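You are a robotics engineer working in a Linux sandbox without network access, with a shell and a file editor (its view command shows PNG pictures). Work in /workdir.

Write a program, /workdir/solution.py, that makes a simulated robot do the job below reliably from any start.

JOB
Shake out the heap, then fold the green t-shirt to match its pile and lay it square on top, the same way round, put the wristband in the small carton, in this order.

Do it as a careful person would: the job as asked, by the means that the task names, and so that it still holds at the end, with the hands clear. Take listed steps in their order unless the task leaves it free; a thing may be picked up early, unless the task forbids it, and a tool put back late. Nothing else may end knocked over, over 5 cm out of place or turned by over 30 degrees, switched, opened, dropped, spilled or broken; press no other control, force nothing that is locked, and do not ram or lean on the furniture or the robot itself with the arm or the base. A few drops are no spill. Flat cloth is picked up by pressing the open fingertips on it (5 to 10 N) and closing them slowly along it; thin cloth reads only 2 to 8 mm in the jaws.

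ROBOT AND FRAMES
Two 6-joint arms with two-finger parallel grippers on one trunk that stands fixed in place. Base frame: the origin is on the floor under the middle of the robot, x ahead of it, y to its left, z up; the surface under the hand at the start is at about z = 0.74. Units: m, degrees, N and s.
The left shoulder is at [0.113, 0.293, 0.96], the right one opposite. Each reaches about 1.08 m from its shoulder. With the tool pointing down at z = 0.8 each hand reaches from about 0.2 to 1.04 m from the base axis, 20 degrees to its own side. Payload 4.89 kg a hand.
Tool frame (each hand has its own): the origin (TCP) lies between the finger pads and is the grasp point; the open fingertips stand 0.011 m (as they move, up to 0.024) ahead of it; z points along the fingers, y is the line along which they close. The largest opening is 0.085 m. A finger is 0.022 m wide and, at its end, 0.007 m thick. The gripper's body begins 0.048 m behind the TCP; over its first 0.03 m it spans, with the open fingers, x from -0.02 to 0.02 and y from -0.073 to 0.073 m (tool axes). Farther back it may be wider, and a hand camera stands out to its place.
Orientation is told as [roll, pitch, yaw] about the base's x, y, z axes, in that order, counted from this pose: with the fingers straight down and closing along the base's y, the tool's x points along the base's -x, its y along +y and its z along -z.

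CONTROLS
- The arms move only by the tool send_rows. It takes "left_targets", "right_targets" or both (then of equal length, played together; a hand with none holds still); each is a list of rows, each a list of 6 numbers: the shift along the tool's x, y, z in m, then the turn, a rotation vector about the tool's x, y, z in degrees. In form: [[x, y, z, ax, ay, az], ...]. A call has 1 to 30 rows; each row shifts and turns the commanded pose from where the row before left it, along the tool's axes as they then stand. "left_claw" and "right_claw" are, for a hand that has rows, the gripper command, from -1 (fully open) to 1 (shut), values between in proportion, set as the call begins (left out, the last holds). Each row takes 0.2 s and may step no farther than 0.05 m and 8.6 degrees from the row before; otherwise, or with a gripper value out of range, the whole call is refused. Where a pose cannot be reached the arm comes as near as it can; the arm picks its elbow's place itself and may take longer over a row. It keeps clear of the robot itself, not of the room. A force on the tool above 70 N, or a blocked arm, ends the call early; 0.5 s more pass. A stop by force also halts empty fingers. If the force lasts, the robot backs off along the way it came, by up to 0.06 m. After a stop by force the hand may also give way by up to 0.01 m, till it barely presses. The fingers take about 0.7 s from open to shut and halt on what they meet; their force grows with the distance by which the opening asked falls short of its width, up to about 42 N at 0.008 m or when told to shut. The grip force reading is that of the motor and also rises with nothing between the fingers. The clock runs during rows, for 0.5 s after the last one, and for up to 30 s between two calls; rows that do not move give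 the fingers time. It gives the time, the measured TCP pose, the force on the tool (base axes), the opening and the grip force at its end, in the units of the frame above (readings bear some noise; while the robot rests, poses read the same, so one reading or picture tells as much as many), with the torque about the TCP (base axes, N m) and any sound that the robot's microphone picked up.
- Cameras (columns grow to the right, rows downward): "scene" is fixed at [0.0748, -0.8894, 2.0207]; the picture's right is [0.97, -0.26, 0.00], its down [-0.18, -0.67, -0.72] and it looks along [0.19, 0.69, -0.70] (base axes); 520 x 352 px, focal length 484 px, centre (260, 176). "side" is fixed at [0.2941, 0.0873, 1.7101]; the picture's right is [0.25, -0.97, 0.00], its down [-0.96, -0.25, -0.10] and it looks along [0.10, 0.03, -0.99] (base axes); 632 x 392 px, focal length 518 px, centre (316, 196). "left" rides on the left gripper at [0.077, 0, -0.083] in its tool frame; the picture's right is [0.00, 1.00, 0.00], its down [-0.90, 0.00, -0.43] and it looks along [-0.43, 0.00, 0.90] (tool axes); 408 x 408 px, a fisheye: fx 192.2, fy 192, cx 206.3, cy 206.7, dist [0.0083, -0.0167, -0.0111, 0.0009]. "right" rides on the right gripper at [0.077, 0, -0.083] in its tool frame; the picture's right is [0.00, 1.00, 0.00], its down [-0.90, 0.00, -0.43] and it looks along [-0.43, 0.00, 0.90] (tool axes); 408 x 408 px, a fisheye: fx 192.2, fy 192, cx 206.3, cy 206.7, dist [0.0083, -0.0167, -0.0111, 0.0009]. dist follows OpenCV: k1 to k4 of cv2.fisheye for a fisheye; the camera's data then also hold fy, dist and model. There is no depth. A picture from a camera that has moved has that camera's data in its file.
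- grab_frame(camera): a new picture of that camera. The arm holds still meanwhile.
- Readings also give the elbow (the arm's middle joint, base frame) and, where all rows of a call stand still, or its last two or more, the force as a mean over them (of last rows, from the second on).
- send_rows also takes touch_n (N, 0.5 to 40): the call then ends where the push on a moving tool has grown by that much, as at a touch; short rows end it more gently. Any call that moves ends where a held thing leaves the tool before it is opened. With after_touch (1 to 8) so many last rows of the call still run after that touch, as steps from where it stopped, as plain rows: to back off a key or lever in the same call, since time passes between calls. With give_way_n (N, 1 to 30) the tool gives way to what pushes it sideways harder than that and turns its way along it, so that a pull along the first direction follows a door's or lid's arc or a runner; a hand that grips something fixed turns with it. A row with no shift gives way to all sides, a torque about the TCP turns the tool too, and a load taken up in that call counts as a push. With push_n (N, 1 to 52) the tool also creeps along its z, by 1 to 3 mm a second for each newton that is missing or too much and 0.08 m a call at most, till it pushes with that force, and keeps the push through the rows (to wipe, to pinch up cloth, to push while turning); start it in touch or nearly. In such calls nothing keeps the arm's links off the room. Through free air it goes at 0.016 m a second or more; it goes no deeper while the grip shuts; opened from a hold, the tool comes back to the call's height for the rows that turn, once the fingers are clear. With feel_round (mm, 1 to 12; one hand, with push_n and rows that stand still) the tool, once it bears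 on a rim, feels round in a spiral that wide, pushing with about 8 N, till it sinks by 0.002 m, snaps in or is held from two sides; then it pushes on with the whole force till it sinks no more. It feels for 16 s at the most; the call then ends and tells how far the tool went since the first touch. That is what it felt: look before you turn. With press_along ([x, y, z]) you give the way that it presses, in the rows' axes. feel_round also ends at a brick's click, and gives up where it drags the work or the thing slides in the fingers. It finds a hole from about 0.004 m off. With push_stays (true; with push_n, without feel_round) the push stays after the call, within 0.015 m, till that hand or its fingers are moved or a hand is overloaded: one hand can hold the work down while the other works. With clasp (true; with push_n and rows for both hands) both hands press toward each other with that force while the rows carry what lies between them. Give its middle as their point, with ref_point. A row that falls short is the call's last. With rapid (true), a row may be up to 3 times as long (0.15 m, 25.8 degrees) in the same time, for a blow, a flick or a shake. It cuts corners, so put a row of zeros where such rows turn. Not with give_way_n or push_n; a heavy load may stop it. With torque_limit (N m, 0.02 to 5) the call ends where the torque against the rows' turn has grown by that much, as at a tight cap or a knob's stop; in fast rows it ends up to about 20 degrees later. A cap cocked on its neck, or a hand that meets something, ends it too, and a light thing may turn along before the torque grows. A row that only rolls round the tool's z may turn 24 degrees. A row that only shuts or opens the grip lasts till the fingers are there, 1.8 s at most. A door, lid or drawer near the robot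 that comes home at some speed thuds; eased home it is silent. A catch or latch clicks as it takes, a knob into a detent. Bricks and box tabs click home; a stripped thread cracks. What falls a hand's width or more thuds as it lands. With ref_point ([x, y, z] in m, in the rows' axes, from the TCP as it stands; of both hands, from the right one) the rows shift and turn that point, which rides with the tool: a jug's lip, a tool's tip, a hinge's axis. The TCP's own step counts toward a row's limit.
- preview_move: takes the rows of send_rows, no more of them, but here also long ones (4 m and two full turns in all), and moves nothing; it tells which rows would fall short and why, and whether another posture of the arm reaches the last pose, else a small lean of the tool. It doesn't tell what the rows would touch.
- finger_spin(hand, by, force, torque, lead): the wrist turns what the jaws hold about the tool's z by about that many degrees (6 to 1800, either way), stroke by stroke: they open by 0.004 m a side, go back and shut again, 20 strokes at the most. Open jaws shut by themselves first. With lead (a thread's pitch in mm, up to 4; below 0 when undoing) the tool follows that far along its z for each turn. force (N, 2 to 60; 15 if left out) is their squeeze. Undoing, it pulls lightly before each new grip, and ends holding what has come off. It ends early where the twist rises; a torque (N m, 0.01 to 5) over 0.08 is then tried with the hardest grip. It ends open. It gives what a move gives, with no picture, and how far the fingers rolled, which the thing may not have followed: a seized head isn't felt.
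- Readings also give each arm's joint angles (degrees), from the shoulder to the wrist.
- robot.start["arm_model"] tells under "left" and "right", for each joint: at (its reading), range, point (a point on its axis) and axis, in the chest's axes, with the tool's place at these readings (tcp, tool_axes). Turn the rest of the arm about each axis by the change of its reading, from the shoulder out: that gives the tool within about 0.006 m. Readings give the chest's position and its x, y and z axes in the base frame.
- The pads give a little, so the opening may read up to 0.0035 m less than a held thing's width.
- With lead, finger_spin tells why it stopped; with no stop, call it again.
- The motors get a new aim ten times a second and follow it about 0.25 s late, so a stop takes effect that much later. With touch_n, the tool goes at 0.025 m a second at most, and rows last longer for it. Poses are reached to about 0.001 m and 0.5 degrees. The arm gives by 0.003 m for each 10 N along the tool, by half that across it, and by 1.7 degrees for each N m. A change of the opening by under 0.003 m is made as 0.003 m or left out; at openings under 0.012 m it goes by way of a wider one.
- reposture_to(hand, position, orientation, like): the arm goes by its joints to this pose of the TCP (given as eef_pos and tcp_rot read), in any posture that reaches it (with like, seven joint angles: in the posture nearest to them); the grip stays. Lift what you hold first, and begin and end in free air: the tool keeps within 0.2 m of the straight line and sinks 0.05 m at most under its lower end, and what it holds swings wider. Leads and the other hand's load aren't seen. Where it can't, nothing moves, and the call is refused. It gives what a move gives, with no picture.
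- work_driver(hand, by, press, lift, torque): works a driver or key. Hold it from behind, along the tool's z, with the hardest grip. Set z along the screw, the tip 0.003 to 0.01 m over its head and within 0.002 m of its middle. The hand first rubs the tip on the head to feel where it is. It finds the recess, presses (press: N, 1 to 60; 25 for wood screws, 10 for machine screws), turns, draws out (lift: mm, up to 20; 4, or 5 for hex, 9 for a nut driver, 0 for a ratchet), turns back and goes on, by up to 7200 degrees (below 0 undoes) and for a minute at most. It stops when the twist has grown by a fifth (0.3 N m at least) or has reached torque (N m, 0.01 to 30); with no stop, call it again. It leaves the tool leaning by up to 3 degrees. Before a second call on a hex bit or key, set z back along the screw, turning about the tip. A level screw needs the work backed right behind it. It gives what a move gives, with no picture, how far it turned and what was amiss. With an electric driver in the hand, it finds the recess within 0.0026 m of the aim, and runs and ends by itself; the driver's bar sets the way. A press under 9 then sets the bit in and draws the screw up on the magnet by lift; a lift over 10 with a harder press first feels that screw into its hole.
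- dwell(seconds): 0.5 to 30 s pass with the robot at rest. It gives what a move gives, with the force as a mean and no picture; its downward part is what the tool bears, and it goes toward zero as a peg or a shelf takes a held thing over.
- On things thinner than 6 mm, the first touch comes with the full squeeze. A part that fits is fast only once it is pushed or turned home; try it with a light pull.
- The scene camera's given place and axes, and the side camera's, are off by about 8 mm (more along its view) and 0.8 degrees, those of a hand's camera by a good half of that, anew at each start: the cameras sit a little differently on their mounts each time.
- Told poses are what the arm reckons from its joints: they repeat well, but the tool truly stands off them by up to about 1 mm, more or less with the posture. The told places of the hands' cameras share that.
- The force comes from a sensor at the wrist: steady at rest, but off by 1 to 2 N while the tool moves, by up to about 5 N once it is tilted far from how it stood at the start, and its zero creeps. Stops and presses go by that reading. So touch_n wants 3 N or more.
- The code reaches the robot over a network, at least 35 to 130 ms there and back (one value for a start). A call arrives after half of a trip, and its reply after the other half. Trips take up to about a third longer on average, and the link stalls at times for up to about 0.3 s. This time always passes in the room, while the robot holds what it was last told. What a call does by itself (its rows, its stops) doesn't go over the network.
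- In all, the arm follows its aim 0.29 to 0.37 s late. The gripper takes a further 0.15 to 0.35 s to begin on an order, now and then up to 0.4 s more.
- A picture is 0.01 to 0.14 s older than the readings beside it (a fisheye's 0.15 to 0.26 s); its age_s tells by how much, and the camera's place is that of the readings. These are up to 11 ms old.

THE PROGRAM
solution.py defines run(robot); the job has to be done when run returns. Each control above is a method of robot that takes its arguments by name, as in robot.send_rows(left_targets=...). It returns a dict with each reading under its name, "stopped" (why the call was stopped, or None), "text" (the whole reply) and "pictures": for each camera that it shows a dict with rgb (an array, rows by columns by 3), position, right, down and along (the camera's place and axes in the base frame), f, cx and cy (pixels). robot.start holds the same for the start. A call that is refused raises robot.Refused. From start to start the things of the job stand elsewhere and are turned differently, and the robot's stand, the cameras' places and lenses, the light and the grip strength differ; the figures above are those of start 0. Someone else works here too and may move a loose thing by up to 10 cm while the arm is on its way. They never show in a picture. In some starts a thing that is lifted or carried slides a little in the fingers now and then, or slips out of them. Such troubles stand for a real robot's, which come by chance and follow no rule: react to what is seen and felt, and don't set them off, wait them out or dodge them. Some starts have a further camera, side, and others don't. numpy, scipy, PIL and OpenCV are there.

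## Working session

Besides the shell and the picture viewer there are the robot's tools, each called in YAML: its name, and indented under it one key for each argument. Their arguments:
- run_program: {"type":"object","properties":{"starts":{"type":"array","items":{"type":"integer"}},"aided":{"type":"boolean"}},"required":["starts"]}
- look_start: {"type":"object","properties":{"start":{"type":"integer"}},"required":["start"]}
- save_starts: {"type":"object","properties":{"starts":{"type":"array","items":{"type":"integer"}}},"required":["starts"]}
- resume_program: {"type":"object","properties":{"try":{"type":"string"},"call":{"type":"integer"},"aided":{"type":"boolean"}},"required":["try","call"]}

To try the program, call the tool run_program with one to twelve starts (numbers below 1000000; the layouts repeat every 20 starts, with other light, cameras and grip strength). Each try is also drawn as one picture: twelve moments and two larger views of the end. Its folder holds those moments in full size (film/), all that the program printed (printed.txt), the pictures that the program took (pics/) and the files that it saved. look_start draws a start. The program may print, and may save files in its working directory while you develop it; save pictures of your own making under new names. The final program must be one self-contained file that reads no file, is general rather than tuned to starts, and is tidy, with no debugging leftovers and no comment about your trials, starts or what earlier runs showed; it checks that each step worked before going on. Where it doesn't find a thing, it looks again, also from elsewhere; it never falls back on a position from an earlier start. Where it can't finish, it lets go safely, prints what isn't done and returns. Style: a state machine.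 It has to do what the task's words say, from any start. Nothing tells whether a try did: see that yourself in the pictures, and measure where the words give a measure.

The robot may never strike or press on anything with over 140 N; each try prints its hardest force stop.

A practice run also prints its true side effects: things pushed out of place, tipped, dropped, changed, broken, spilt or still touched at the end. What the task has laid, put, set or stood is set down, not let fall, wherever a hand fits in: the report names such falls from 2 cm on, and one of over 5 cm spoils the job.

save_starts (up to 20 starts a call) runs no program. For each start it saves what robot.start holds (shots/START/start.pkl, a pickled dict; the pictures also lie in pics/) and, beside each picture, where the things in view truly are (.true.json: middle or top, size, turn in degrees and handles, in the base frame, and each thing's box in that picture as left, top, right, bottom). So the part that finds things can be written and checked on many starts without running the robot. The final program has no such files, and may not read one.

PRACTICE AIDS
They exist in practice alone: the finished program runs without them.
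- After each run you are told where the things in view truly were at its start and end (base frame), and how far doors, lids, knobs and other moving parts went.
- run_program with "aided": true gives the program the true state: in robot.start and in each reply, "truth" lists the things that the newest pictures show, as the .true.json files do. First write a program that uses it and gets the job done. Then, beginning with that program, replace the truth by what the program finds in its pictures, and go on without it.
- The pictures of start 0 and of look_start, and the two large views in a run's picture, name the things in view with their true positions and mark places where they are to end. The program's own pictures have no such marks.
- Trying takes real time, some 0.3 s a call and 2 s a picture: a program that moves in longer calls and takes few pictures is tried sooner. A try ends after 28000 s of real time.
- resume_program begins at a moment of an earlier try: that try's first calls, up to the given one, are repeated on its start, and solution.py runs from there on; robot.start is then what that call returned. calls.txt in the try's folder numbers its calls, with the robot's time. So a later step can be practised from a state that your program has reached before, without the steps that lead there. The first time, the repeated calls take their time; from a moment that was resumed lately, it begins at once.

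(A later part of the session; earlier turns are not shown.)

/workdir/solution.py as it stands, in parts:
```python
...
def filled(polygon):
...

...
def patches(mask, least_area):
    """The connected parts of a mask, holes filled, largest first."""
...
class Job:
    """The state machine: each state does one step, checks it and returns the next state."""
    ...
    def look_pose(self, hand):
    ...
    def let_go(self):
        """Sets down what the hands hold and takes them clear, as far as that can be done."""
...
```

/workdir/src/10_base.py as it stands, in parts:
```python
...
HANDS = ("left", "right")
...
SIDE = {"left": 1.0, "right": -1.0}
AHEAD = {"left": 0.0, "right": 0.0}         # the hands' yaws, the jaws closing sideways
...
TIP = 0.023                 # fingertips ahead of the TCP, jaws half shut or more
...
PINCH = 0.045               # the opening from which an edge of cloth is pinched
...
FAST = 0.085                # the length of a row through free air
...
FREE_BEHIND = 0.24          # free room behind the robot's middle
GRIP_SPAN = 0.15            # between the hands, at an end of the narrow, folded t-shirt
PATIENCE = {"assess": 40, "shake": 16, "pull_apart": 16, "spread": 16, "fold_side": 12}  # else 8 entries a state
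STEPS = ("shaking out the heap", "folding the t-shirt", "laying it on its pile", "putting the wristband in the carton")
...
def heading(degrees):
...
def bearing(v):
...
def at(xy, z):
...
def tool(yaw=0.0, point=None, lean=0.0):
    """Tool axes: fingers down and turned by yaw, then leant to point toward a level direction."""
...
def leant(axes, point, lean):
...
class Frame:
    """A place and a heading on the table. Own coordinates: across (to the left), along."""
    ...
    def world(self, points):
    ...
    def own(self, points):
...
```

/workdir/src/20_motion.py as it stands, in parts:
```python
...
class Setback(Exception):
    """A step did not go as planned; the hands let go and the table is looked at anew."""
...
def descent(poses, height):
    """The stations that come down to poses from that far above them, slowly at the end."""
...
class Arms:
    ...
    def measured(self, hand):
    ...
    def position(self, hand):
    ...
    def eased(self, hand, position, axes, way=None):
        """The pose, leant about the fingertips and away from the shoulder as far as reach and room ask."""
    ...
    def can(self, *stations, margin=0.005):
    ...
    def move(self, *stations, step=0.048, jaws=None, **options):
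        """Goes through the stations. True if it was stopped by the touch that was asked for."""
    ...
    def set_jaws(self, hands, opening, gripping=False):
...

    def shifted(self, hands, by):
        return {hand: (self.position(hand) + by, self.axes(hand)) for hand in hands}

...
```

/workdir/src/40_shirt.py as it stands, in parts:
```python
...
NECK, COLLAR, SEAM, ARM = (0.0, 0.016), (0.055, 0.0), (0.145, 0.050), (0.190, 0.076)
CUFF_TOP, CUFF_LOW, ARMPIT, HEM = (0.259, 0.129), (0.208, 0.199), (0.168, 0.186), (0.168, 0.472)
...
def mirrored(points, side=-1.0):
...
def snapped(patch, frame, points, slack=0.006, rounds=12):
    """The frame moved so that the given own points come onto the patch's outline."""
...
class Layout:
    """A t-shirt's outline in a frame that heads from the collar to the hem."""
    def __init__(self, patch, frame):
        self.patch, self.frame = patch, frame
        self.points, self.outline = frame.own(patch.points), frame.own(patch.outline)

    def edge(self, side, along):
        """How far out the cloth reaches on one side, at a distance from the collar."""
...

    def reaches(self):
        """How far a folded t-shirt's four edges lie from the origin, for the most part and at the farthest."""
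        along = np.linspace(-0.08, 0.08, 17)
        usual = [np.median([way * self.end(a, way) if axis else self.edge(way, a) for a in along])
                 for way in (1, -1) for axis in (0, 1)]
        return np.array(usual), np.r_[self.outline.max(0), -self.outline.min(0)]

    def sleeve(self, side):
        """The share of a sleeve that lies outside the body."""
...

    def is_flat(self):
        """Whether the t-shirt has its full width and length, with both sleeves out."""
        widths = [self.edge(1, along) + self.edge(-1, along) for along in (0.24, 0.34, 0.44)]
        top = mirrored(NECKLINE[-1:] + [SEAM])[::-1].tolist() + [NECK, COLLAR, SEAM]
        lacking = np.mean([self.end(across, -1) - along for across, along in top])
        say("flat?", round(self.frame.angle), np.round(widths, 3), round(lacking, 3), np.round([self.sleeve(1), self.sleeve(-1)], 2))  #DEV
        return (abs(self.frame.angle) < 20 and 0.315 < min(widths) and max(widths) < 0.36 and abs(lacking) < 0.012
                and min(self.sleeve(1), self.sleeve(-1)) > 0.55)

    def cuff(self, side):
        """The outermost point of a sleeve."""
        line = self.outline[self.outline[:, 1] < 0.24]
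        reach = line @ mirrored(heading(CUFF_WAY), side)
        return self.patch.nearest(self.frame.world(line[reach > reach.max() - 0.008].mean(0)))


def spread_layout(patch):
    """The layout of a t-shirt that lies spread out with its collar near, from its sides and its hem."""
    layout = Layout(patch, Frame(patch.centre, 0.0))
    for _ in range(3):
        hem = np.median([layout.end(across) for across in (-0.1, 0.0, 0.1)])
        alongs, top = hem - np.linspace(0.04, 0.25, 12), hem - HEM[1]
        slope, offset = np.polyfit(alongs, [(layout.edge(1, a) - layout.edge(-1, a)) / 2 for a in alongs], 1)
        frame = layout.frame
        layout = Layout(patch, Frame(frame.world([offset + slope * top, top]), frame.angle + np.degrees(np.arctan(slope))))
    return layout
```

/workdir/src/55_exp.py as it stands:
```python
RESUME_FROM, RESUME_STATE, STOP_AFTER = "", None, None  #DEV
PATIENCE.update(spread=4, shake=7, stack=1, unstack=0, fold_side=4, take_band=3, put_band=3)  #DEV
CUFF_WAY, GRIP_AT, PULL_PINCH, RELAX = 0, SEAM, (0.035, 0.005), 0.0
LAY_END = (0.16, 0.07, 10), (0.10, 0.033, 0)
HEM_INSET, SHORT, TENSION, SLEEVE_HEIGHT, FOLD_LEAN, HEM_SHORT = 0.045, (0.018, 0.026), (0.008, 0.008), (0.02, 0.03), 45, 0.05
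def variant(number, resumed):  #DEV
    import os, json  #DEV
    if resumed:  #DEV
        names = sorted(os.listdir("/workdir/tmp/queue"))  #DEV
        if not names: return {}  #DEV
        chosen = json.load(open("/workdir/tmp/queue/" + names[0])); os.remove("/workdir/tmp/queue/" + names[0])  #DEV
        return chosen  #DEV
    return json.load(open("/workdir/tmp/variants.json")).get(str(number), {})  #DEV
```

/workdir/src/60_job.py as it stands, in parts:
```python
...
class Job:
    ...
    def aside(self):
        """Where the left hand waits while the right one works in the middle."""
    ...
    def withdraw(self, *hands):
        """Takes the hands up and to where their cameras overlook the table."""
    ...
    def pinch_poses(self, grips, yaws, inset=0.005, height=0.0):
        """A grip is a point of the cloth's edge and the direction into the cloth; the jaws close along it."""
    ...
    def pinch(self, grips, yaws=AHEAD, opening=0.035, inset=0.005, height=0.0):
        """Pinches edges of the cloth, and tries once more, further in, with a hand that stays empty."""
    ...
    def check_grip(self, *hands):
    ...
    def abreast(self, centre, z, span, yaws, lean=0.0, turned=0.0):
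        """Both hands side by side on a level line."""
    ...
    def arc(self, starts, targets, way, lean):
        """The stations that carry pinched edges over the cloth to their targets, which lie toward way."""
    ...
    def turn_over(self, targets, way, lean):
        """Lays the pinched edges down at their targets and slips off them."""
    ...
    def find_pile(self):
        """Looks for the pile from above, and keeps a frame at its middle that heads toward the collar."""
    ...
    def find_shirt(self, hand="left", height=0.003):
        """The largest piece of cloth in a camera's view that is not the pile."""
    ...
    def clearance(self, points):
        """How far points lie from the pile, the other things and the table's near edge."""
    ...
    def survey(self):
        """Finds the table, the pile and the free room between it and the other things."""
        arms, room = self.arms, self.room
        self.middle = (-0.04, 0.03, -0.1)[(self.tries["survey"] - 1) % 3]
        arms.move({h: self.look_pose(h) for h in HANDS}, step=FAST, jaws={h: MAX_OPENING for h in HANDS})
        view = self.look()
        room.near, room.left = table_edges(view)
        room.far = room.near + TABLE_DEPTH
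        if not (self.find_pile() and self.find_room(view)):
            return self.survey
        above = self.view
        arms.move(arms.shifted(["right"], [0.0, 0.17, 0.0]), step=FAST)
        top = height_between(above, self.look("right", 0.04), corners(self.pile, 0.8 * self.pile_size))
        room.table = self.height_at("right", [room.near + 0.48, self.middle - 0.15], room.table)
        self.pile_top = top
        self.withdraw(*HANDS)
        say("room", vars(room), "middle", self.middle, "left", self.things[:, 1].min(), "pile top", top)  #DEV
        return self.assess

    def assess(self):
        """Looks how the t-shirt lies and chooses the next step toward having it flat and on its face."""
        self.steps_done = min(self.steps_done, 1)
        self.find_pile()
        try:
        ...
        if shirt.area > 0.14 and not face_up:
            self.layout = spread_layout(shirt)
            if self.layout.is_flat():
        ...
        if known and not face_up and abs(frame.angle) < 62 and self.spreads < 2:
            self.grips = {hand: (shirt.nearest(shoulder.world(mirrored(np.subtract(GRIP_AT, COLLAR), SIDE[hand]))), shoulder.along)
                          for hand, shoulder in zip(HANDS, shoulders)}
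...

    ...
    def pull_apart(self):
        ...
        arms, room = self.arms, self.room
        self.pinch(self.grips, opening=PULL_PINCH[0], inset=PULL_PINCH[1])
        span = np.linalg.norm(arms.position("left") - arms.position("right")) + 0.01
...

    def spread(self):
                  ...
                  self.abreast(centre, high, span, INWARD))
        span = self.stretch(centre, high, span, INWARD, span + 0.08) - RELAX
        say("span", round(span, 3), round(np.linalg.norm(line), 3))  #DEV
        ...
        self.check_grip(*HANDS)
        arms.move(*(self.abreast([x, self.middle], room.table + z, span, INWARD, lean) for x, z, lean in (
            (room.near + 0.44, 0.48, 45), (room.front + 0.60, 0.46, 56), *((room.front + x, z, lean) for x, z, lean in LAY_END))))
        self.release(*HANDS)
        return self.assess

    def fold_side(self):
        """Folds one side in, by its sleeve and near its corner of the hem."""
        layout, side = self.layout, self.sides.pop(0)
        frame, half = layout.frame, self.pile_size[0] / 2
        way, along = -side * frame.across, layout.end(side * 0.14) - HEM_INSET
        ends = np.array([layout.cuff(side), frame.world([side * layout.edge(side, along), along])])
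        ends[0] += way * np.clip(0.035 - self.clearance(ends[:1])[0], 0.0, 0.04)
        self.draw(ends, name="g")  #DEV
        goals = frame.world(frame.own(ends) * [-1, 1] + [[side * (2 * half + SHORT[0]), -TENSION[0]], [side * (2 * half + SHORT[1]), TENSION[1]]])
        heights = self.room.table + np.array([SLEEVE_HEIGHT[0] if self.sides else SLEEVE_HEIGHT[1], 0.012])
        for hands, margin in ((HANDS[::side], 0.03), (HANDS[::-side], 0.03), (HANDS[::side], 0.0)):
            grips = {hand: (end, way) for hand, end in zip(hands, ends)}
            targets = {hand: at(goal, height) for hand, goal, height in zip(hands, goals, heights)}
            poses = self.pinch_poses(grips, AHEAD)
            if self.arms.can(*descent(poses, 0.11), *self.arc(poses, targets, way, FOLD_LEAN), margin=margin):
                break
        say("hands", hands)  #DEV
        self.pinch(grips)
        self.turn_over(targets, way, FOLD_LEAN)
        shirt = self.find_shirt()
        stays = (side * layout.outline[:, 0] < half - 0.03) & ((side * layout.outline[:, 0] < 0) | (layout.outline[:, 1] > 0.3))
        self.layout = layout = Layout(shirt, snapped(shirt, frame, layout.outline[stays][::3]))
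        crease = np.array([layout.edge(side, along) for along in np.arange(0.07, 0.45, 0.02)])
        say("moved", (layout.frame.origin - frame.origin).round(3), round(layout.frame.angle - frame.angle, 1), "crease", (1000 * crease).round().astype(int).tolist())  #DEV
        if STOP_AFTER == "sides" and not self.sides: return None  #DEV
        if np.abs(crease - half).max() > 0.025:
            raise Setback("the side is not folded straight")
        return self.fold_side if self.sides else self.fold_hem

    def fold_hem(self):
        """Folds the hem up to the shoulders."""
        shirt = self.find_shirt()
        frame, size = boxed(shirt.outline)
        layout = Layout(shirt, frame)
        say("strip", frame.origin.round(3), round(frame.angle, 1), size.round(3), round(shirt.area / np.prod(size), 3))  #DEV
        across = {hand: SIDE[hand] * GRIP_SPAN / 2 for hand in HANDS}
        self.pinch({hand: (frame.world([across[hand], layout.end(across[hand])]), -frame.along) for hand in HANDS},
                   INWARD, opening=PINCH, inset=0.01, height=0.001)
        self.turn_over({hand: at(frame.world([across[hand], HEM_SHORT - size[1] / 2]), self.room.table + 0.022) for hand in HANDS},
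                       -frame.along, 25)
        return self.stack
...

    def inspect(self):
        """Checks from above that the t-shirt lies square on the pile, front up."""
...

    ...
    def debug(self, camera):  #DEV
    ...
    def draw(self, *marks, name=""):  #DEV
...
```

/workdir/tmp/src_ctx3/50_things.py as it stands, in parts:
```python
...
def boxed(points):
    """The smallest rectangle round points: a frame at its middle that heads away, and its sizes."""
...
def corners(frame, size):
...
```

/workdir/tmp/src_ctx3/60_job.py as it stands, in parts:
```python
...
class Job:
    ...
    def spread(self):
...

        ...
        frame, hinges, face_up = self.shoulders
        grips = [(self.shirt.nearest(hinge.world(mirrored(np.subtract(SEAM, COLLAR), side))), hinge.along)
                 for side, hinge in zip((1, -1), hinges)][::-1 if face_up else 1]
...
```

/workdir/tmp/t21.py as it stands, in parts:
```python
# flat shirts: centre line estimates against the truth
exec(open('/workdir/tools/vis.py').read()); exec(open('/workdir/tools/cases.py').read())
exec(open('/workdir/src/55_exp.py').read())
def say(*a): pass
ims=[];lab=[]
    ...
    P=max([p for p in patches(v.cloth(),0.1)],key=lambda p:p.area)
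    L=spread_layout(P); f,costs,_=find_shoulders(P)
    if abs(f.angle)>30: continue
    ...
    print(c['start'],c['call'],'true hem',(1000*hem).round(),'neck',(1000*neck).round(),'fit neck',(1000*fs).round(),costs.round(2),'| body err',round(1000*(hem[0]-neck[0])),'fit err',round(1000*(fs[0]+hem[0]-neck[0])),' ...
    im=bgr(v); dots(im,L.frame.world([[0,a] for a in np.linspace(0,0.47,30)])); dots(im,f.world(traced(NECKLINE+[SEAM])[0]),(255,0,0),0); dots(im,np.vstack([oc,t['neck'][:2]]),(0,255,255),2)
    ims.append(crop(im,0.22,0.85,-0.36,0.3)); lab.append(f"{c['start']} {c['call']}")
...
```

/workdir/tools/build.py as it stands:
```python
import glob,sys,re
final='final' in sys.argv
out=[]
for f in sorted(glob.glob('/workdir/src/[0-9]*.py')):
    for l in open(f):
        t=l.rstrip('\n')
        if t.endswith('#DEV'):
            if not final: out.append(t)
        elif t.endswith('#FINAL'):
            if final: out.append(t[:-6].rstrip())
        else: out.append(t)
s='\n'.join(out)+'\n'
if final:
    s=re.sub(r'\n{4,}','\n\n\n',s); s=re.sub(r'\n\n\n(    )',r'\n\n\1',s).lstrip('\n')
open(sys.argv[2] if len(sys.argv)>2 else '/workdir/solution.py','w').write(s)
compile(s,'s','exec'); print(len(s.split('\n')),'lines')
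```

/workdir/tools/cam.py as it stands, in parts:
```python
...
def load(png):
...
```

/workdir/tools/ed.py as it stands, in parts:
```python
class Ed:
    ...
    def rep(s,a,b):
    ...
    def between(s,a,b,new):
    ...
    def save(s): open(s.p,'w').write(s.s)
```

View /workdir/tmp/m.png

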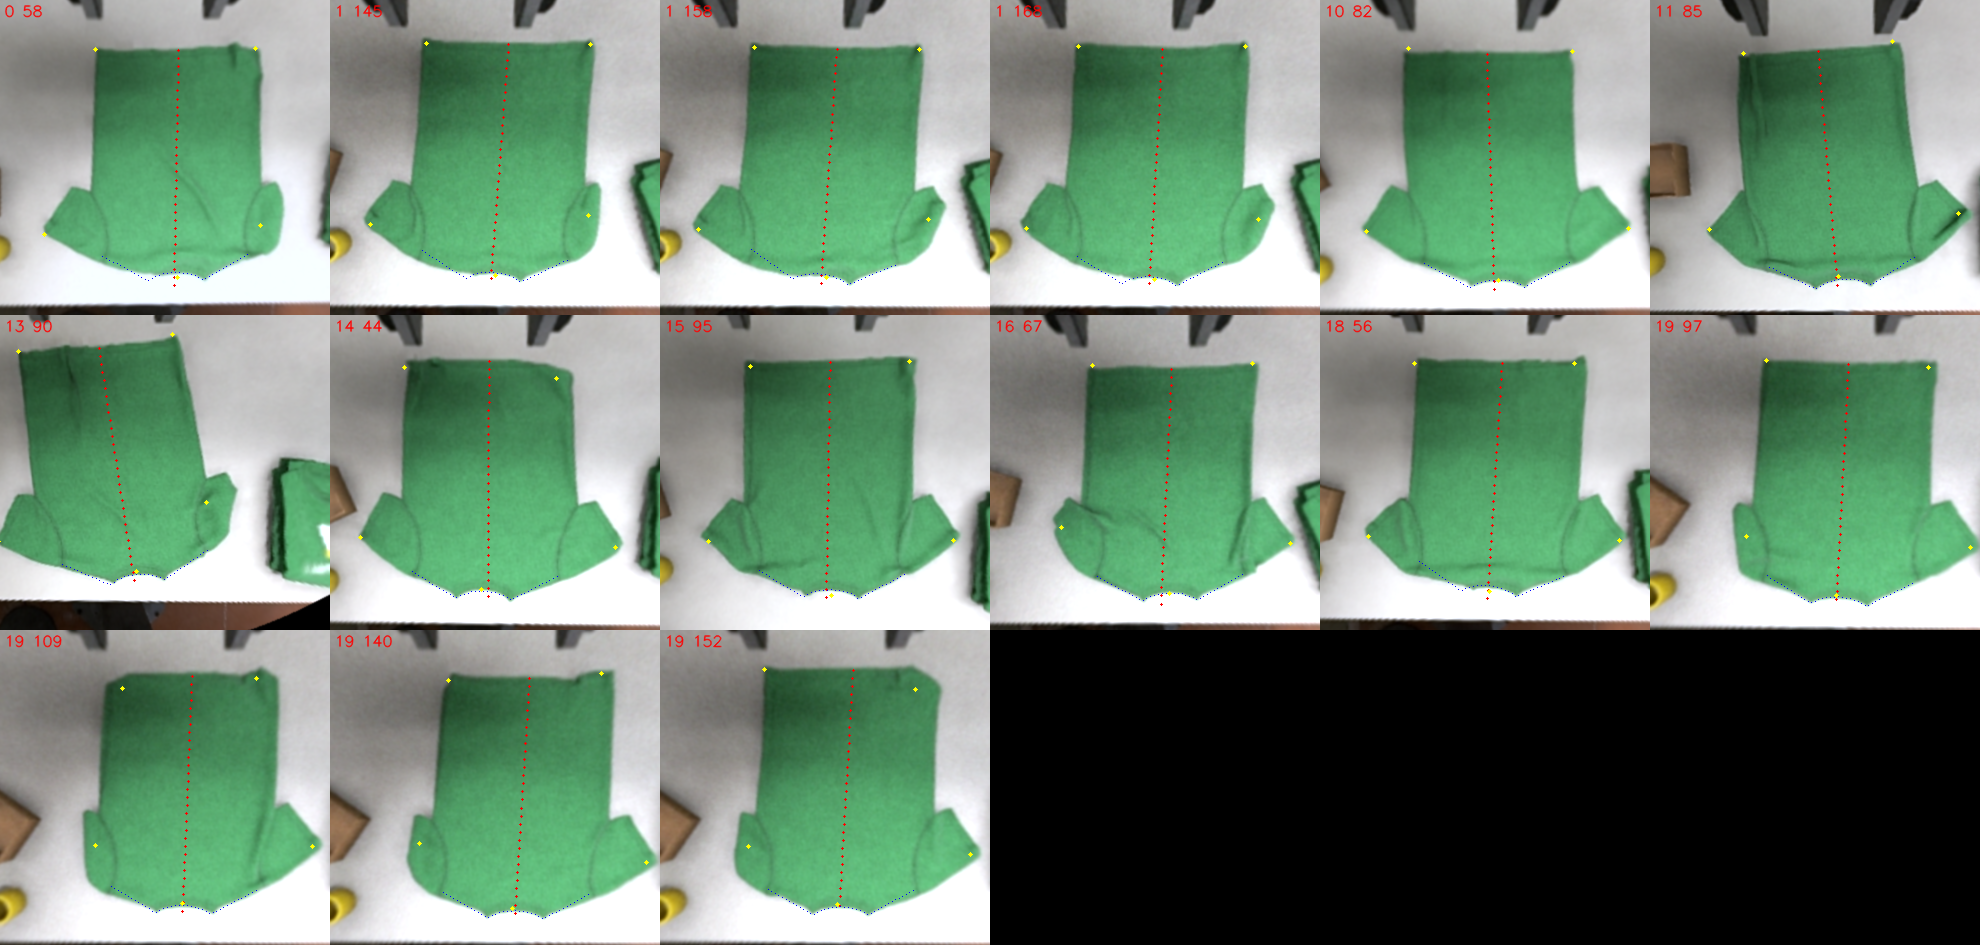

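```bash
cd /workdir; rm -rf tmp/src_ctx4; cp -r src tmp/src_ctx4
python - <<'E'
import sys; sys.path.insert(0,'/workdir/tools')
from ed import Ed
e=Ed('10_base.py')
e.rep('''GRIP_SPAN = 0.15            # between the hands, at an end of the narrow, folded t-shirt
''','''LEAST_PILE = 0.04           # the height of two folded t-shirts
TAPER = 3.0                 # the sides are folded in further toward the hem, which so stays hidden, degrees
''')
e=Ed('40_shirt.py')
e.rep('''    def reaches(self):''','''    def middles(self, alongs):
        """Points halfway between the two sides."""
        return np.array([[(self.edge(1, along) - self.edge(-1, along)) / 2, along] for along in alongs])

    def reaches(self):''')
e.between('''    def is_flat(self):''','''    def cuff(self, side):''','''    def is_flat(self):
        """Whether the t-shirt has its full width and length, with both sleeves out."""
        halves = np.array([[self.edge(side, along) for side in (1, -1)] for along in (0.24, 0.34, 0.44)])
        top = np.vstack([mirrored([SEAM, COLLAR]), [NECK, COLLAR, SEAM]])
        length = np.median([self.end(across) for across in top[:, 0]])
        length -= np.mean([self.end(across, -1) - along for across, along in top])
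        say("flat?", round(self.frame.angle), np.round(halves.ravel(), 3), round(length - HEM[1], 3), np.round([self.sleeve(1), self.sleeve(-1)], 2))  #DEV
        return (abs(self.frame.angle) < 20 and np.abs(halves - HEM[0]).max() < 0.02 and halves.sum(1).min() > 0.315
                and length > HEM[1] - 0.013 and min(self.sleeve(1), self.sleeve(-1)) > 0.55)

''')
e.rep('''        reach = line @ mirrored(heading(CUFF_WAY), side)
''','''        reach = side * line[:, 0]
''')
i=e.s.index('def spread_layout(patch):')
e.s=e.s[:i]+'''def spread_layout(patch, collar):
    """The layout of a t-shirt that lies spread out, along the line from its collar to the middle of its lower half."""
    layout = Layout(patch, Frame(collar, bearing(patch.centre - collar)))
    middle = layout.frame.world(layout.middles(np.linspace(0.28, 0.42, 8)).mean(0))
    return Layout(patch, Frame(collar, bearing(middle - collar)))


def folded_layout(patch):
    """The layout of a t-shirt with its sides folded in, from its middle and along its middle line."""
    frame, size = boxed(patch.outline)
    middles = Layout(patch, frame).middles(np.linspace(0.05 - size[1] / 2, size[1] / 2 - 0.03, 12))
    slope, offset = np.polyfit(middles[:, 1], middles[:, 0], 1)
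    return Layout(patch, Frame(frame.world([offset, 0.0]), frame.angle + np.degrees(np.arctan(slope))))


'''
e.save()
e.rep('''        self.points, self.outline = frame.own(patch.points), frame.own(patch.outline)
''','''        self.points, self.outline = frame.own(patch.points), frame.own(patch.outline)
        self.size = np.ptp(self.outline, axis=0)
''')
e=Ed('20_motion.py')
e.rep('''    def shifted(self, hands, by):''','''    def trim(self):
        """Takes over the measured positions of hands at rest in free air, so that the next move makes up for any sag."""
        self.pose = {hand: (self.measured(hand)[0], self.axes(hand)) for hand in HANDS}

    def shifted(self, hands, by):''')
e=Ed('60_job.py')
e.rep('self.pile_top = top\n','self.pile_top = max(top, room.table + LEAST_PILE)\n')
e.rep('self.layout = spread_layout(shirt)','self.layout = spread_layout(shirt, frame.origin)')
e.rep('np.subtract(GRIP_AT, COLLAR)','np.subtract(SEAM, COLLAR)')
e.rep('self.pinch(self.grips, opening=PULL_PINCH[0], inset=PULL_PINCH[1])','self.pinch(self.grips)')
e.rep('INWARD, span + 0.08) - RELAX','INWARD, span + 0.08)')
e.rep('''        arms.move(*(self.abreast([x, self.middle], room.table + z, span, INWARD, lean) for x, z, lean in (
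            (room.near + 0.44, 0.48, 45), (room.front + 0.60, 0.46, 56), *((room.front + x, z, lean) for x, z, lean in LAY_END))))
''','''        arms.move(*(self.abreast([x, self.middle], room.table + z, span, INWARD, lean) for x, z, lean in (
            (room.near + 0.44, 0.48, 45), (room.front + 0.60, 0.46, 56),
            (room.front + 0.16, 0.07, 10), (room.front + 0.10, 0.033, 0))))
''')
e.between('''    def fold_side(self):''','''    def inspect(self):''','''    def fold_side(self):
        """Folds one side in, by its sleeve and near its corner of the hem."""
        layout, side = self.layout, self.sides.pop(0)
        frame, half = layout.frame, self.pile_size[0] / 2 + WIDER
        crease = Frame(frame.world([side * half, 0.06]), frame.angle - side * TAPER)
        way, along = -side * frame.across, layout.end(side * 0.14) - 0.045
        ends = np.array([layout.cuff(side), frame.world([side * layout.edge(side, along), along])])
        ends[0] += way * np.clip(0.035 - self.clearance(ends[:1])[0], 0.0, 0.04)
        self.draw(ends, name="g")  #DEV
        goals = crease.world(mirrored(crease.own(ends)) + mirrored(FOLD_ALLOWANCE, side))
        heights = self.room.table + np.array([0.02 if self.sides else 0.03, 0.012])
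        for hands, margin in ((HANDS[::side], 0.03), (HANDS[::-side], 0.03), (HANDS[::side], 0.0)):
            grips = {hand: (end, way) for hand, end in zip(hands, ends)}
            targets = {hand: at(goal, height) for hand, goal, height in zip(hands, goals, heights)}
            poses = self.pinch_poses(grips, AHEAD)
            if self.arms.can(*descent(poses, 0.11), *self.arc(poses, targets, way, 45), margin=margin):
                break
        say("hands", hands)  #DEV
        self.pinch(grips)
        self.turn_over(targets, way, 45)
        shirt, (across, along) = self.find_shirt(), layout.outline.T
        stays = (side * across < 0) | ((side * across < half - 0.05) & (along > 0.3))
        self.layout = layout = Layout(shirt, snapped(shirt, frame, layout.outline[stays][::3]))
        alongs = np.arange(0.06, 0.45, 0.02)
        errors = [layout.edge(side, along) for along in alongs] - (half - np.tan(np.radians(TAPER)) * (alongs - 0.06))
        say("moved", (layout.frame.origin - frame.origin).round(3), round(layout.frame.angle - frame.angle, 1), "crease", round(half, 3), (1000 * errors).round().astype(int).tolist())  #DEV
        if STOP_AFTER == "sides" and not self.sides: return None  #DEV
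        if np.abs(errors).max() > 0.022:
            raise Setback("the side is not folded straight")
        return self.fold_side if self.sides else self.fold_hem

    def fold_hem(self):
        """Folds the hem up to the shoulders."""
        layout = folded_layout(self.find_shirt())
        frame = layout.frame
        say("strip", frame.origin.round(3), round(frame.angle, 1), layout.size.round(3), round(layout.patch.area / np.prod(layout.size), 3))  #DEV
        ends = np.array([[across, layout.end(across)] for across in (HEM_SPAN / 2, -HEM_SPAN / 2)])
        goals = ends * [1, -1] + [0.0, ends[:, 1].mean() + layout.outline[:, 1].min() + HEM_SHORT]
        self.pinch({hand: (end, -frame.along) for hand, end in zip(HANDS, frame.world(ends))},
                   INWARD, opening=PINCH, inset=0.01, height=0.001)
        self.turn_over({hand: at(goal, self.room.table + 0.022) for hand, goal in zip(HANDS, frame.world(goals))},
                       -frame.along, 25)
        return self.stack

    def stack(self):
        """Takes the folded t-shirt by its fold and draws it onto the pile, so that its front comes up."""
        arms, room = self.arms, self.room
        if not self.find_pile():
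            raise Setback("the pile is not in view")
        arms.move({"left": self.aside(), "right": (at([room.front + 0.25, self.middle], room.table + 0.36), tool())}, step=FAST)
        layout = folded_layout(self.find_shirt("right", 0.016))
        frame, length = layout.frame, layout.size[1]
        self.draw(corners(frame, layout.size), name="p")  #DEV
        say("package", frame.origin.round(3), round(frame.angle, 1), layout.size.round(3), round(layout.patch.area / np.prod(layout.size), 3))  #DEV
        usual, farthest = layout.reaches()
        say("sticks", (farthest - usual).round(3))  #DEV
        if np.abs(layout.size - self.pile_size).max() > 0.026 or layout.patch.area < 0.83 * np.prod(layout.size):
            raise Setback("the t-shirt is not folded square")
        self.steps_done = 2
        across = {hand: SIDE[hand] * FOLD_SPAN / 2 for hand in HANDS}
        self.pinch({hand: (frame.world([across[hand], layout.end(across[hand])]), -frame.along) for hand in HANDS},
                   INWARD, opening=0.04, inset=0.008, height=0.002)

        def holding(place, along, z, splay=20.0, lean=0.0):
            """The middles of the pads at a place, the fingers pointing toward each other and toward the robot."""
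            poses = {}
            for hand in HANDS:
                inward = -SIDE[hand] * place.across
                axes = leant(tool(place.angle + INWARD[hand], -place.along, lean), inward, splay * (hand in SPLAYED))
                pads = at(place.world([across[hand], along]), z)
                poses[hand] = arms.eased(hand, pads - TIP / 2 * axes[:, 2], axes, inward)
            return poses

        pile, top, end = self.pile, self.pile_top, END - length / 2
        hanging = top + length + 0.02
        arms.move(holding(frame, length / 2 - 0.03, room.table + 0.07, 0), holding(frame, 0.02, room.table + length - 0.02, 10),
                  holding(frame, 0.04, hanging), holding(pile, length / 2 + 0.03, hanging), {"rows": 3})
        self.check_grip(*HANDS)
        say("trim", [(1000 * (arms.measured(h)[0] - arms.position(h))).round(1) for h in HANDS])  #DEV
        for hand in HANDS: self.debug(hand)  #DEV
        arms.trim()
        for lean in range(5, 36, 5):
            laying = [holding(pile, length / 2 + 0.01, hanging - 0.045), holding(pile, 0.0, top + 0.01 + length / 2),
                      holding(pile, end + 0.03, top + 0.06, 25, lean - 5), holding(pile, end, top + 0.03, 25, lean)]
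            leaving = [holding(pile, end - 0.005, top + 0.065, 25, lean + 5), holding(pile, end + 0.01, top + 0.11, 25, lean + 5),
                       holding(pile, 0.0, top + 0.16)]
            if arms.can(*laying, *leaving, margin=0.02):
                break
        say("lean", lean)  #DEV
        arms.move(*laying, step=0.03)
        self.check_grip(*HANDS)
        arms.set_jaws(HANDS, 0.028)
        arms.move(*leaving, step=0.025)
        self.withdraw(*HANDS)
        return self.inspect

''')
open('/workdir/src/55_exp.py','w').write('''RESUME_FROM, RESUME_STATE, STOP_AFTER = "", None, None  #DEV
PATIENCE.update(spread=6, shake=9, stack=2, unstack=1, fold_side=6, take_band=3, put_band=3)  #DEV
WIDER, HEM_SPAN, FOLD_SPAN, HEM_SHORT, END, SPLAYED = 0.004, 0.13, 0.15, 0.03, 0.022, HANDS
FOLD_ALLOWANCE = (0.018, -0.008), (0.026, 0.008)
def variant(number, resumed):  #DEV
    import os, json  #DEV
    if resumed:  #DEV
        names = sorted(os.listdir("/workdir/tmp/queue"))  #DEV
        if not names: return {}  #DEV
        chosen = json.load(open("/workdir/tmp/queue/" + names[0])); os.remove("/workdir/tmp/queue/" + names[0])  #DEV
        return chosen  #DEV
    return json.load(open("/workdir/tmp/variants.json")).get(str(number), {})  #DEV


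''')
E
echo '{}' > tmp/variants.json; python tools/build.py; python tmp/t14.py
sed -i 's/L=spread_layout(P); f,costs,_=find_shoulders(P)/f,costs,_=find_shoulders(P); L=spread_layout(P,f.origin)/; s/^def say(\*a): pass/def say(*a): print(*a)/; s/    im=bgr(v);/    print(L.is_flat()); im=bgr(v);/' tmp/t21.py; python tmp/t21.py 018 | grep -v 'true hem' | paste - -
```

```text
1215 lines
[np.float64(0.031)] (57, 2, [0.4, -0.38, 0.95]) 0.23 -0.045 (0.41, -0.46) 7 0 ok ["hands ('left', 'right')", "hands ('right', 'left')", 'lean 5']
[np.float64(0.022)] (57, 2, [0.37, -0.36, 0.95]) 0.18 -0.04 (0.365, -0.44) -5 0 ok ["hands ('left', 'right')", "hands ('right', 'left')", 'lean 15']
[np.float64(0.026)] (57, 2, [0.35, -0.36, 0.95]) 0.18 -0.04 (0.365, -0.44) 10 0 ok ["hands ('left', 'right')", "hands ('right', 'left')", 'lean 25']
[np.float64(0.034)] (53, 14, [0.32, -0.39, 0.82]) 0.23 -0.01 (0.44, -0.42) 26 0 ok ["hands ('left', 'right')", "hands ('right', 'left')", 'lean 5']
[np.float64(0.04)] (41, 2, [0.56, 0.01, 1.15]) 0.23 -0.04 (0.445, -0.455) -8 0 ok ["hands ('left', 'right')", "hands ('right', 'left')", 'lean 5']
[np.float64(0.04)] (41, 2, [0.6, 0.01, 1.15]) 0.285 -0.04 (0.475, -0.46) 0 0 ok ["hands ('left', 'right')", "hands ('right', 'left')", 'lean 5']
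[np.float64(0.04)] (40, 2, [0.6, 0.11, 1.15]) 0.285 0.055 (0.475, -0.35) 0 0 ok ["hands ('left', 'right')", "hands ('right', 'left')", 'lean 5']
[np.float64(0.039)] (41, 3, [0.61, 0.1, 1.15]) 0.285 0.055 (0.475, -0.35) 0 5 ok ["hands ('left', 'right')", "hands ('right', 'left')", 'lean 5']
[np.float64(0.039)] (41, 3, [0.6, 0.01, 1.15]) 0.285 -0.04 (0.475, -0.46) 0 -5 ok ["hands ('left', 'right')", "hands ('right', 'left')", 'lean 5']
flat? -1 [0.167 0.167 0.165 0.164 0.162 0.163] -0.009 [1.23 0.65]	True
flat? -4 [0.172 0.17  0.169 0.168 0.169 0.172] 0.005 [1.3  0.48]	False
flat? -4 [0.171 0.173 0.169 0.17  0.172 0.172] 0.001 [1.26 0.96]	True
flat? -3 [0.175 0.175 0.173 0.172 0.173 0.172] 0.001 [1.32 1.04]	True
flat? 3 [0.168 0.166 0.169 0.167 0.164 0.172] -0.002 [1.25 1.31]	True
flat? 7 [0.173 0.169 0.169 0.167 0.158 0.171] 0.008 [1.07 1.35]	True
flat? 10 [0.173 0.168 0.165 0.167 0.16  0.163] 0.005 [1.27 0.65]	True
flat? -2 [0.168 0.177 0.171 0.17  0.164 0.163] 0.006 [1.11 1.56]	True
flat? 1 [0.171 0.165 0.17  0.168 0.167 0.17 ] 0.0 [1.07 1.15]	True
flat? 0 [0.173 0.162 0.168 0.166 0.163 0.175] -0.005 [0.87 0.86]	True
flat? -3 [0.167 0.167 0.167 0.166 0.168 0.169] -0.005 [0.99 1.33]	True
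flat? -2 [0.176 0.173 0.172 0.171 0.172 0.174] 0.013 [0.69 1.58]	True
flat? -2 [0.174 0.174 0.176 0.174 0.17  0.172] 0.01 [0.49 1.43]	False
flat? -3 [0.174 0.173 0.172 0.171 0.168 0.171] 0.014 [0.82 1.55]	True
flat? -3 [0.176 0.174 0.171 0.171 0.172 0.175] 0.022 [0.74 1.51]	True
```

```bash
cd /workdir; python tools/build.py; cat >> solution.py <<'E'


def run(robot):
    J=Job(robot); J.draw=lambda *a,**k:None; J.arms.truth=None; J.debug=lambda h:None
    near,mid=0.18,-0.04
    J.room.near,J.room.far,J.room.left=near,near+0.8,mid+0.59; J.middle=mid
    J.pile_size,J.pile_top=np.array([0.209,0.233]),0.781
    J.arms.move({h:J.look_pose(h) for h in HANDS},step=FAST)
    half=np.array([(0.105,0),(0.105,0.235)]); fr=Frame((0.52,-0.1),0)
    P=patches(filled(fr.world(np.vstack([half,mirrored(half)[::-1]]))),0)[0]
    J.find_shirt=lambda *a:P; J.find_pile=lambda:True; J.pinch=lambda *a,**k:None; J.check_grip=lambda *a:None
    for pile,yaw in (((0.365,-0.44),-8),((0.365,-0.44),10),((0.365,-0.46),25),((0.35,-0.42),0),((0.35,-0.47),-12),((0.40,-0.46),25),((0.45,-0.47),-12)):
        say("=====",pile,yaw); J.pile=Frame(pile,yaw)
        try: J.stack(); say("ok")
        except Setback as e: say("SETBACK",e); J.let_go()
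E
```

```text
1215 lines
```

run_program:
  starts: [15]
  aided: true

```text
start 15: the program ran to its end; ended at 146 s after 51 calls; force stops 0; side effects: none; picture: runs/019_start15/film.png
truly, at the start (base frame, m): green t-shirt middle [0.424, -0.02, 0.775], its own corners (two of the hem, then the upper outer ends) [[0.343, -0.015, 0.742], [0.419, 0.003, 0.741], [0.441, -0.118, 0.741], [0.363, 0.053, 0.743]], the middle of its top edge [0.515, -0.073, 0.741], 17% lying open; wristband middle [0.335, 0.302, 0.765], turned -119.0 degrees; band carton top [0.47, 0.353, 0.744], turned -71.0 degrees; small carton middle [0.47, 0.353, 0.765], turned -71.0 degrees
truly, at the end (base frame, m): green t-shirt middle [0.424, -0.02, 0.775], its own corners (two of the hem, then the upper outer ends) [[0.343, -0.015, 0.742], [0.419, 0.003, 0.741], [0.441, -0.118, 0.741], [0.363, 0.053, 0.743]], the middle of its top edge [0.515, -0.073, 0.741], 17% lying open; wristband middle [0.335, 0.302, 0.765], turned -119.0 degrees; band carton top [0.47, 0.353, 0.744], turned -71.0 degrees; folded green t-shirt middle [0.365, -0.432, 0.771], turned -95.0 degrees; folded green t-shirt middle [0.374, -0.434, 0.75], turned -98.0 degrees
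```

```bash
cd /workdir; grep -v -E '^(left_|right_|chest|time_s|left joints|right joints|strip|package|sticks)' runs/019_start15/log.txt | cut -c1-260
```

```text
    #1 t2.2 r1 l [0.559, 0.01, 1.151] [0, 0, 0] w85.1 F[0, 0, 0] r [0.56, -0.45, 1.15] [0, 0, 0] w85.1 F[0, 0, 0] 
===== (0.365, -0.44) -8
    #2 t4.8 r3 l [0.46, 0.29, 1.1] [0, 0, 0] w85.1 F[0, 0, 0] r [0.491, -0.04, 1.1] [0, 0, 0] w85.1 F[0, 1, 0] 
    #3 t12.1 r9 l [0.522, -0.381, 1.046] [0, -25, -98] w85.1 F[0, 0, 1] r [0.5, -0.539, 1.046] [0, -20, 82] w85.1 F[-1, 1, -1] 
trim [array([-0.2, -0.2,  0.6]), array([ 0.5, -0.4,  0.6])]
lean 10
    #4 t16.5 r13 l [0.284, -0.348, 0.822] [-10, -25, -98] w85.1 F[0, 0, 1] r [0.26, -0.506, 0.821] [10, -25, 82] w85.1 F[-1, 1, 0] 
    #5 t18.2 r14 l [0.284, -0.348, 0.822] [-10, -25, -98] w28.5 F[0, 0, 1] r [0.26, -0.505, 0.821] [10, -25, 82] w28.1 F[0, 1, -1] 
    #6 t19.0 r15 l [0.284, -0.348, 0.822] [-10, -25, -98] w28.5 F[0, 0, 1] r [0.26, -0.505, 0.821] [10, -25, 82] w28.1 F[-1, 1, -1] stopped in row 2 (left hand): the arm was blocked (arm near the other arm); the commanded pose is now the measured one
stops so far: 1
stopped in row 2 (left hand): the arm was blocked (arm near the other arm); the commanded pose is now the measured one
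SETBACK stopped in row 2 (left hand): the arm was blocked (arm near the other arm); the commanded pose is now the measured one
    #7 t19.9 r16 l [0.284, -0.348, 0.831] [-10, -25, -98] w28.5 F[0, 1, 1] r [0.26, -0.506, 0.86] [10, -25, 82] w28.1 F[-1, 1, -1] 
left hand out of reach, approached as far as the arm can: row 1 (row 1: the arm would meet the other arm; short by 0.028 m and 0.0 degrees)
stops so far: 1
    #8 t20.8 r17 l [0.284, -0.347, 0.833] [-10, -25, -98] w28.5 F[0, 0, 1] 
left hand out of reach, approached as far as the arm can: row 1 (row 1: the arm would meet the other arm; short by 0.028 m and 0.0 degrees)
stops so far: 1
    #9 t21.8 r18 r [0.26, -0.506, 0.86] [10, -25, 82] w28.1 F[0, 1, -1] 
right hand out of reach, approached as far as the arm can: row 2 (row 2: the arm would meet the other arm; short by 0.08 m and 0.0 degrees)
stops so far: 1
    #10 t22.7 r19 l [0.284, -0.347, 0.833] [-10, -25, -98] w28.5 F[0, 0, 1] 
left hand out of reach, approached as far as the arm can: row 1 (row 1: the arm would meet the other arm; short by 0.027 m and 0.0 degrees)
stops so far: 1
===== (0.365, -0.44) 10
    #11 t26.0 r22 l [0.459, 0.29, 1.099] [0, 0, 0] w28.5 F[0, 0, 0] r [0.49, -0.041, 1.101] [0, 0, 0] w28.1 F[0, 0, 0] 
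    #12 t33.2 r29 l [0.496, -0.337, 1.046] [0, -20, -80] w28.5 F[0, 1, 1] r [0.524, -0.492, 1.047] [0, -20, 100] w28.1 F[-1, 0, -1] 
trim [array([-0.6, -0.1,  0.1]), array([0.4, 0.3, 1. ])]
lean 25
    #13 t36.9 r32 l [0.272, -0.375, 0.83] [-23, -25, -80] w28.5 F[1, 1, 1] r [0.297, -0.533, 0.829] [24, -25, 100] w28.1 F[0, 2, -1] 
    #14 t37.7 r33 l [0.272, -0.375, 0.83] [-23, -25, -80] w28.5 F[1, 1, 2] r [0.297, -0.533, 0.829] [24, -25, 100] w28.1 F[0, 2, -1] 
    #15 t38.6 r34 l [0.272, -0.375, 0.832] [-24, -25, -80] w28.5 F[1, 1, 1] r [0.295, -0.533, 0.846] [26, -25, 100] w28.1 F[-1, 2, -1] 
left hand out of reach, approached as far as the arm can: row 1 (row 1: the arm would meet the other arm; short by 0.015 m and 2.0 degrees)
stops so far: 1
SETBACK an arm fell short
    #16 t39.5 r35 l [0.272, -0.375, 0.832] [-24, -25, -80] w28.5 F[0, 0, 1] r [0.295, -0.533, 0.86] [26, -25, 100] w28.1 F[-1, 2, -1] 
left hand out of reach, approached as far as the arm can: row 1 (row 1: the arm would meet the other arm; short by 0.028 m and 0.0 degrees)
stops so far: 1
    #17 t40.4 r36 l [0.272, -0.375, 0.832] [-24, -25, -80] w28.5 F[0, 1, 1] 
left hand out of reach, approached as far as the arm can: row 1 (row 1: the arm would meet the other arm; short by 0.028 m and 0.0 degrees)
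stops so far: 1
    #18 t43.1 r38 r [0.561, -0.45, 1.15] [0, 0, 0] w28.1 F[0, 0, 0] 
    #19 t45.6 r40 l [0.558, 0.01, 1.15] [-1, 0, 0] w28.5 F[0, 0, 0] 
===== (0.365, -0.46) 25
    #20 t48.1 r42 l [0.459, 0.29, 1.099] [0, 0, 0] w28.5 F[0, 0, 0] r [0.491, -0.041, 1.1] [0, 0, 0] w28.1 F[0, 1, 0] 
    #21 t55.3 r47 l [0.464, -0.326, 1.046] [0, -20, -65] w28.5 F[0, 0, 0] r [0.532, -0.47, 1.046] [0, -20, 115] w28.1 F[-1, 1, -1] 
trim [array([-1.1,  0.4,  0.1]), array([-0.1, -0.1,  0.3])]
lean 25
    #22 t58.9 r50 l [0.25, -0.427, 0.821] [-25, -25, -65] w28.5 F[1, 1, 2] r [0.317, -0.571, 0.82] [25, -25, 115] w28.1 F[0, 2, 0] 
    #23 t59.8 r51 l [0.25, -0.427, 0.821] [-25, -25, -65] w28.5 F[1, 1, 2] r [0.317, -0.571, 0.821] [25, -25, 115] w28.1 F[0, 2, 0] 
    #24 t62.2 r53 l [0.332, -0.388, 0.952] [0, -20, -65] w28.5 F[0, 0, 0] r [0.398, -0.532, 0.953] [0, -20, 115] w28.1 F[-1, 0, -1] 
    #25 t64.9 r54 l [0.559, 0.011, 1.151] [0, 0, 0] w28.5 F[0, 0, 0] r [0.56, -0.45, 1.15] [0, 0, 0] w28.1 F[-1, 0, 0] 
ok
===== (0.35, -0.42) 0
    #26 t67.5 r56 l [0.46, 0.289, 1.1] [0, 0, 0] w28.5 F[0, 0, 0] r [0.491, -0.042, 1.1] [0, 0, 0] w28.1 F[0, 0, 0] 
    #27 t74.6 r62 l [0.497, -0.341, 1.048] [0, -20, -90] w28.5 F[0, 0, 1] r [0.497, -0.499, 1.046] [0, -20, 90] w28.1 F[-1, 0, 0] 
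trim [array([ 0. , -0. ,  1.8]), array([ 0.4, -0.5, -0.1])]
lean 25
    #28 t78.1 r65 l [0.279, -0.341, 0.84] [-22, -25, -90] w28.5 F[1, 0, 1] r [0.273, -0.5, 0.836] [23, -25, 90] w28.1 F[-1, 2, -1] 
left hand out of reach, approached as far as the arm can: row 13 (row 13: the arm would meet the other arm; short by 0.007 m and 1.0 degrees)
stops so far: 1
SETBACK an arm fell short
    #29 t79.0 r66 l [0.279, -0.341, 0.849] [-22, -25, -90] w28.5 F[0, 0, 1] r [0.273, -0.499, 0.846] [23, -25, 90] w28.1 F[-1, 2, -1] 
left hand out of reach, approached as far as the arm can: row 1 (row 1: the arm would meet the other arm; short by 0.011 m and 0.0 degrees)
right hand out of reach, approached as far as the arm can: row 1 (row 1: the arm would meet the other arm; short by 0.013 m and 0.0 degrees)
stops so far: 1
    #30 t79.8 r67 l [0.279, -0.341, 0.852] [-22, -25, -90] w28.5 F[0, 0, 1] 
left hand out of reach, approached as far as the arm can: row 1 (row 1: the arm would meet the other arm; short by 0.009 m and 0.0 degrees)
stops so far: 1
    #31 t82.6 r69 r [0.561, -0.451, 1.15] [0, 0, 0] w28.1 F[0, 1, 0] 
    #32 t85.2 r71 l [0.56, 0.01, 1.151] [0, 0, 0] w28.5 F[0, 0, 0] 
===== (0.35, -0.47) -12
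    #33 t87.8 r74 l [0.46, 0.29, 1.101] [0, 0, 0] w28.5 F[0, 0, 0] r [0.49, -0.042, 1.101] [0, 0, 0] w28.1 F[0, 0, 0] 
    #34 t94.5 r79 l [0.511, -0.419, 1.044] [0, -30, -102] w28.5 F[0, 1, 1] r [0.478, -0.58, 1.046] [0, -20, 78] w28.1 F[-1, 0, -1] 
trim [array([ 0.2,  0.5, -0.2]), array([ 0.7, -1.7, -0. ])]
lean 20
    #35 t98.9 r83 l [0.299, -0.378, 0.845] [-16, -25, -102] w28.5 F[1, 0, 1] r [0.258, -0.531, 0.836] [18, -25, 78] w28.1 F[0, 0, -1] 
left hand out of reach, approached as far as the arm can: row 13 (row 13: the arm would meet the other arm; short by 0.012 m and 1.0 degrees)
stops so far: 1
SETBACK an arm fell short
    #36 t99.8 r84 l [0.299, -0.378, 0.845] [-16, -25, -102] w28.5 F[0, 0, 1] r [0.258, -0.531, 0.86] [18, -25, 78] w28.1 F[-1, 1, -2] 
left hand out of reach, approached as far as the arm can: row 1 (row 1: the arm would meet the other arm; short by 0.015 m and 0.0 degrees)
stops so far: 1
    #37 t100.6 r85 l [0.299, -0.378, 0.845] [-16, -25, -102] w28.5 F[1, 0, 1] 
left hand out of reach, approached as far as the arm can: row 1 (row 1: the arm would meet the other arm; short by 0.015 m and 0.0 degrees)
stops so far: 1
    #38 t104.0 r87 r [0.558, -0.45, 1.15] [0, 0, 0] w28.1 F[0, 0, -1] 
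    #39 t106.7 r89 l [0.56, 0.01, 1.15] [0, 0, 0] w28.5 F[0, -1, 0] 
===== (0.4, -0.46) 25
    #40 t109.2 r91 l [0.46, 0.29, 1.101] [0, 0, 0] w28.5 F[0, 0, 0] r [0.488, -0.04, 1.1] [0, 0, 0] w28.1 F[0, 0, 0] 
    #41 t116.4 r97 l [0.5, -0.327, 1.047] [0, -20, -65] w28.5 F[0, 0, 0] r [0.566, -0.469, 1.046] [0, -20, 116] w28.1 F[0, 1, 0] 
trim [array([ 0. , -0.4,  1.1]), array([-0.8,  0.6,  0.6])]
lean 15
    #42 t120.0 r99 l [0.283, -0.427, 0.82] [-15, -25, -65] w28.5 F[0, 1, 2] r [0.351, -0.572, 0.821] [15, -25, 115] w28.1 F[0, 1, 0] 
    #43 t120.8 r100 l [0.283, -0.427, 0.82] [-15, -25, -65] w28.5 F[0, 1, 1] r [0.351, -0.572, 0.821] [15, -25, 115] w28.1 F[0, 1, -1] 
    #44 t123.2 r102 l [0.366, -0.388, 0.951] [0, -20, -65] w28.5 F[-1, 0, 1] r [0.434, -0.532, 0.952] [0, -20, 115] w28.1 F[-1, 1, -1] 
    #45 t126.1 r104 l [0.558, 0.01, 1.15] [0, 0, 0] w28.5 F[0, 0, 0] r [0.56, -0.45, 1.15] [0, 0, 0] w28.1 F[0, 0, 0] 
ok
===== (0.45, -0.47) -12
    #46 t128.6 r105 l [0.46, 0.289, 1.1] [0, 0, 0] w28.5 F[0, 0, 0] r [0.489, -0.041, 1.101] [0, 0, 0] w28.1 F[0, 0, 0] 
    #47 t136.0 r110 l [0.612, -0.414, 1.039] [0, -50, -102] w28.5 F[0, 1, 2] r [0.578, -0.578, 1.046] [0, -20, 78] w28.1 F[-1, 0, -1] 
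trim [array([0.3, 0.3, 0.3]), array([ 0.3, -0.5,  0.4])]
lean 5
    #48 t139.5 r113 l [0.374, -0.373, 0.821] [-5, -25, -102] w28.5 F[0, 0, 1] r [0.342, -0.529, 0.822] [5, -25, 78] w28.1 F[-1, 1, -1] 
    #49 t140.4 r114 l [0.375, -0.373, 0.821] [-5, -25, -102] w28.5 F[0, 1, 1] r [0.342, -0.529, 0.822] [5, -25, 78] w28.1 F[0, 1, -1] 
    #50 t142.7 r115 l [0.466, -0.392, 0.951] [0, -20, -102] w28.5 F[0, 1, 0] r [0.434, -0.548, 0.952] [0, -20, 78] w28.1 F[-1, 0, -1] 
    #51 t146.0 r118 l [0.558, 0.011, 1.15] [0, 0, 0] w28.5 F[0, 0, 1] r [0.559, -0.451, 1.15] [0, 0, 0] w28.1 F[0, 0, 0] 
ok
```

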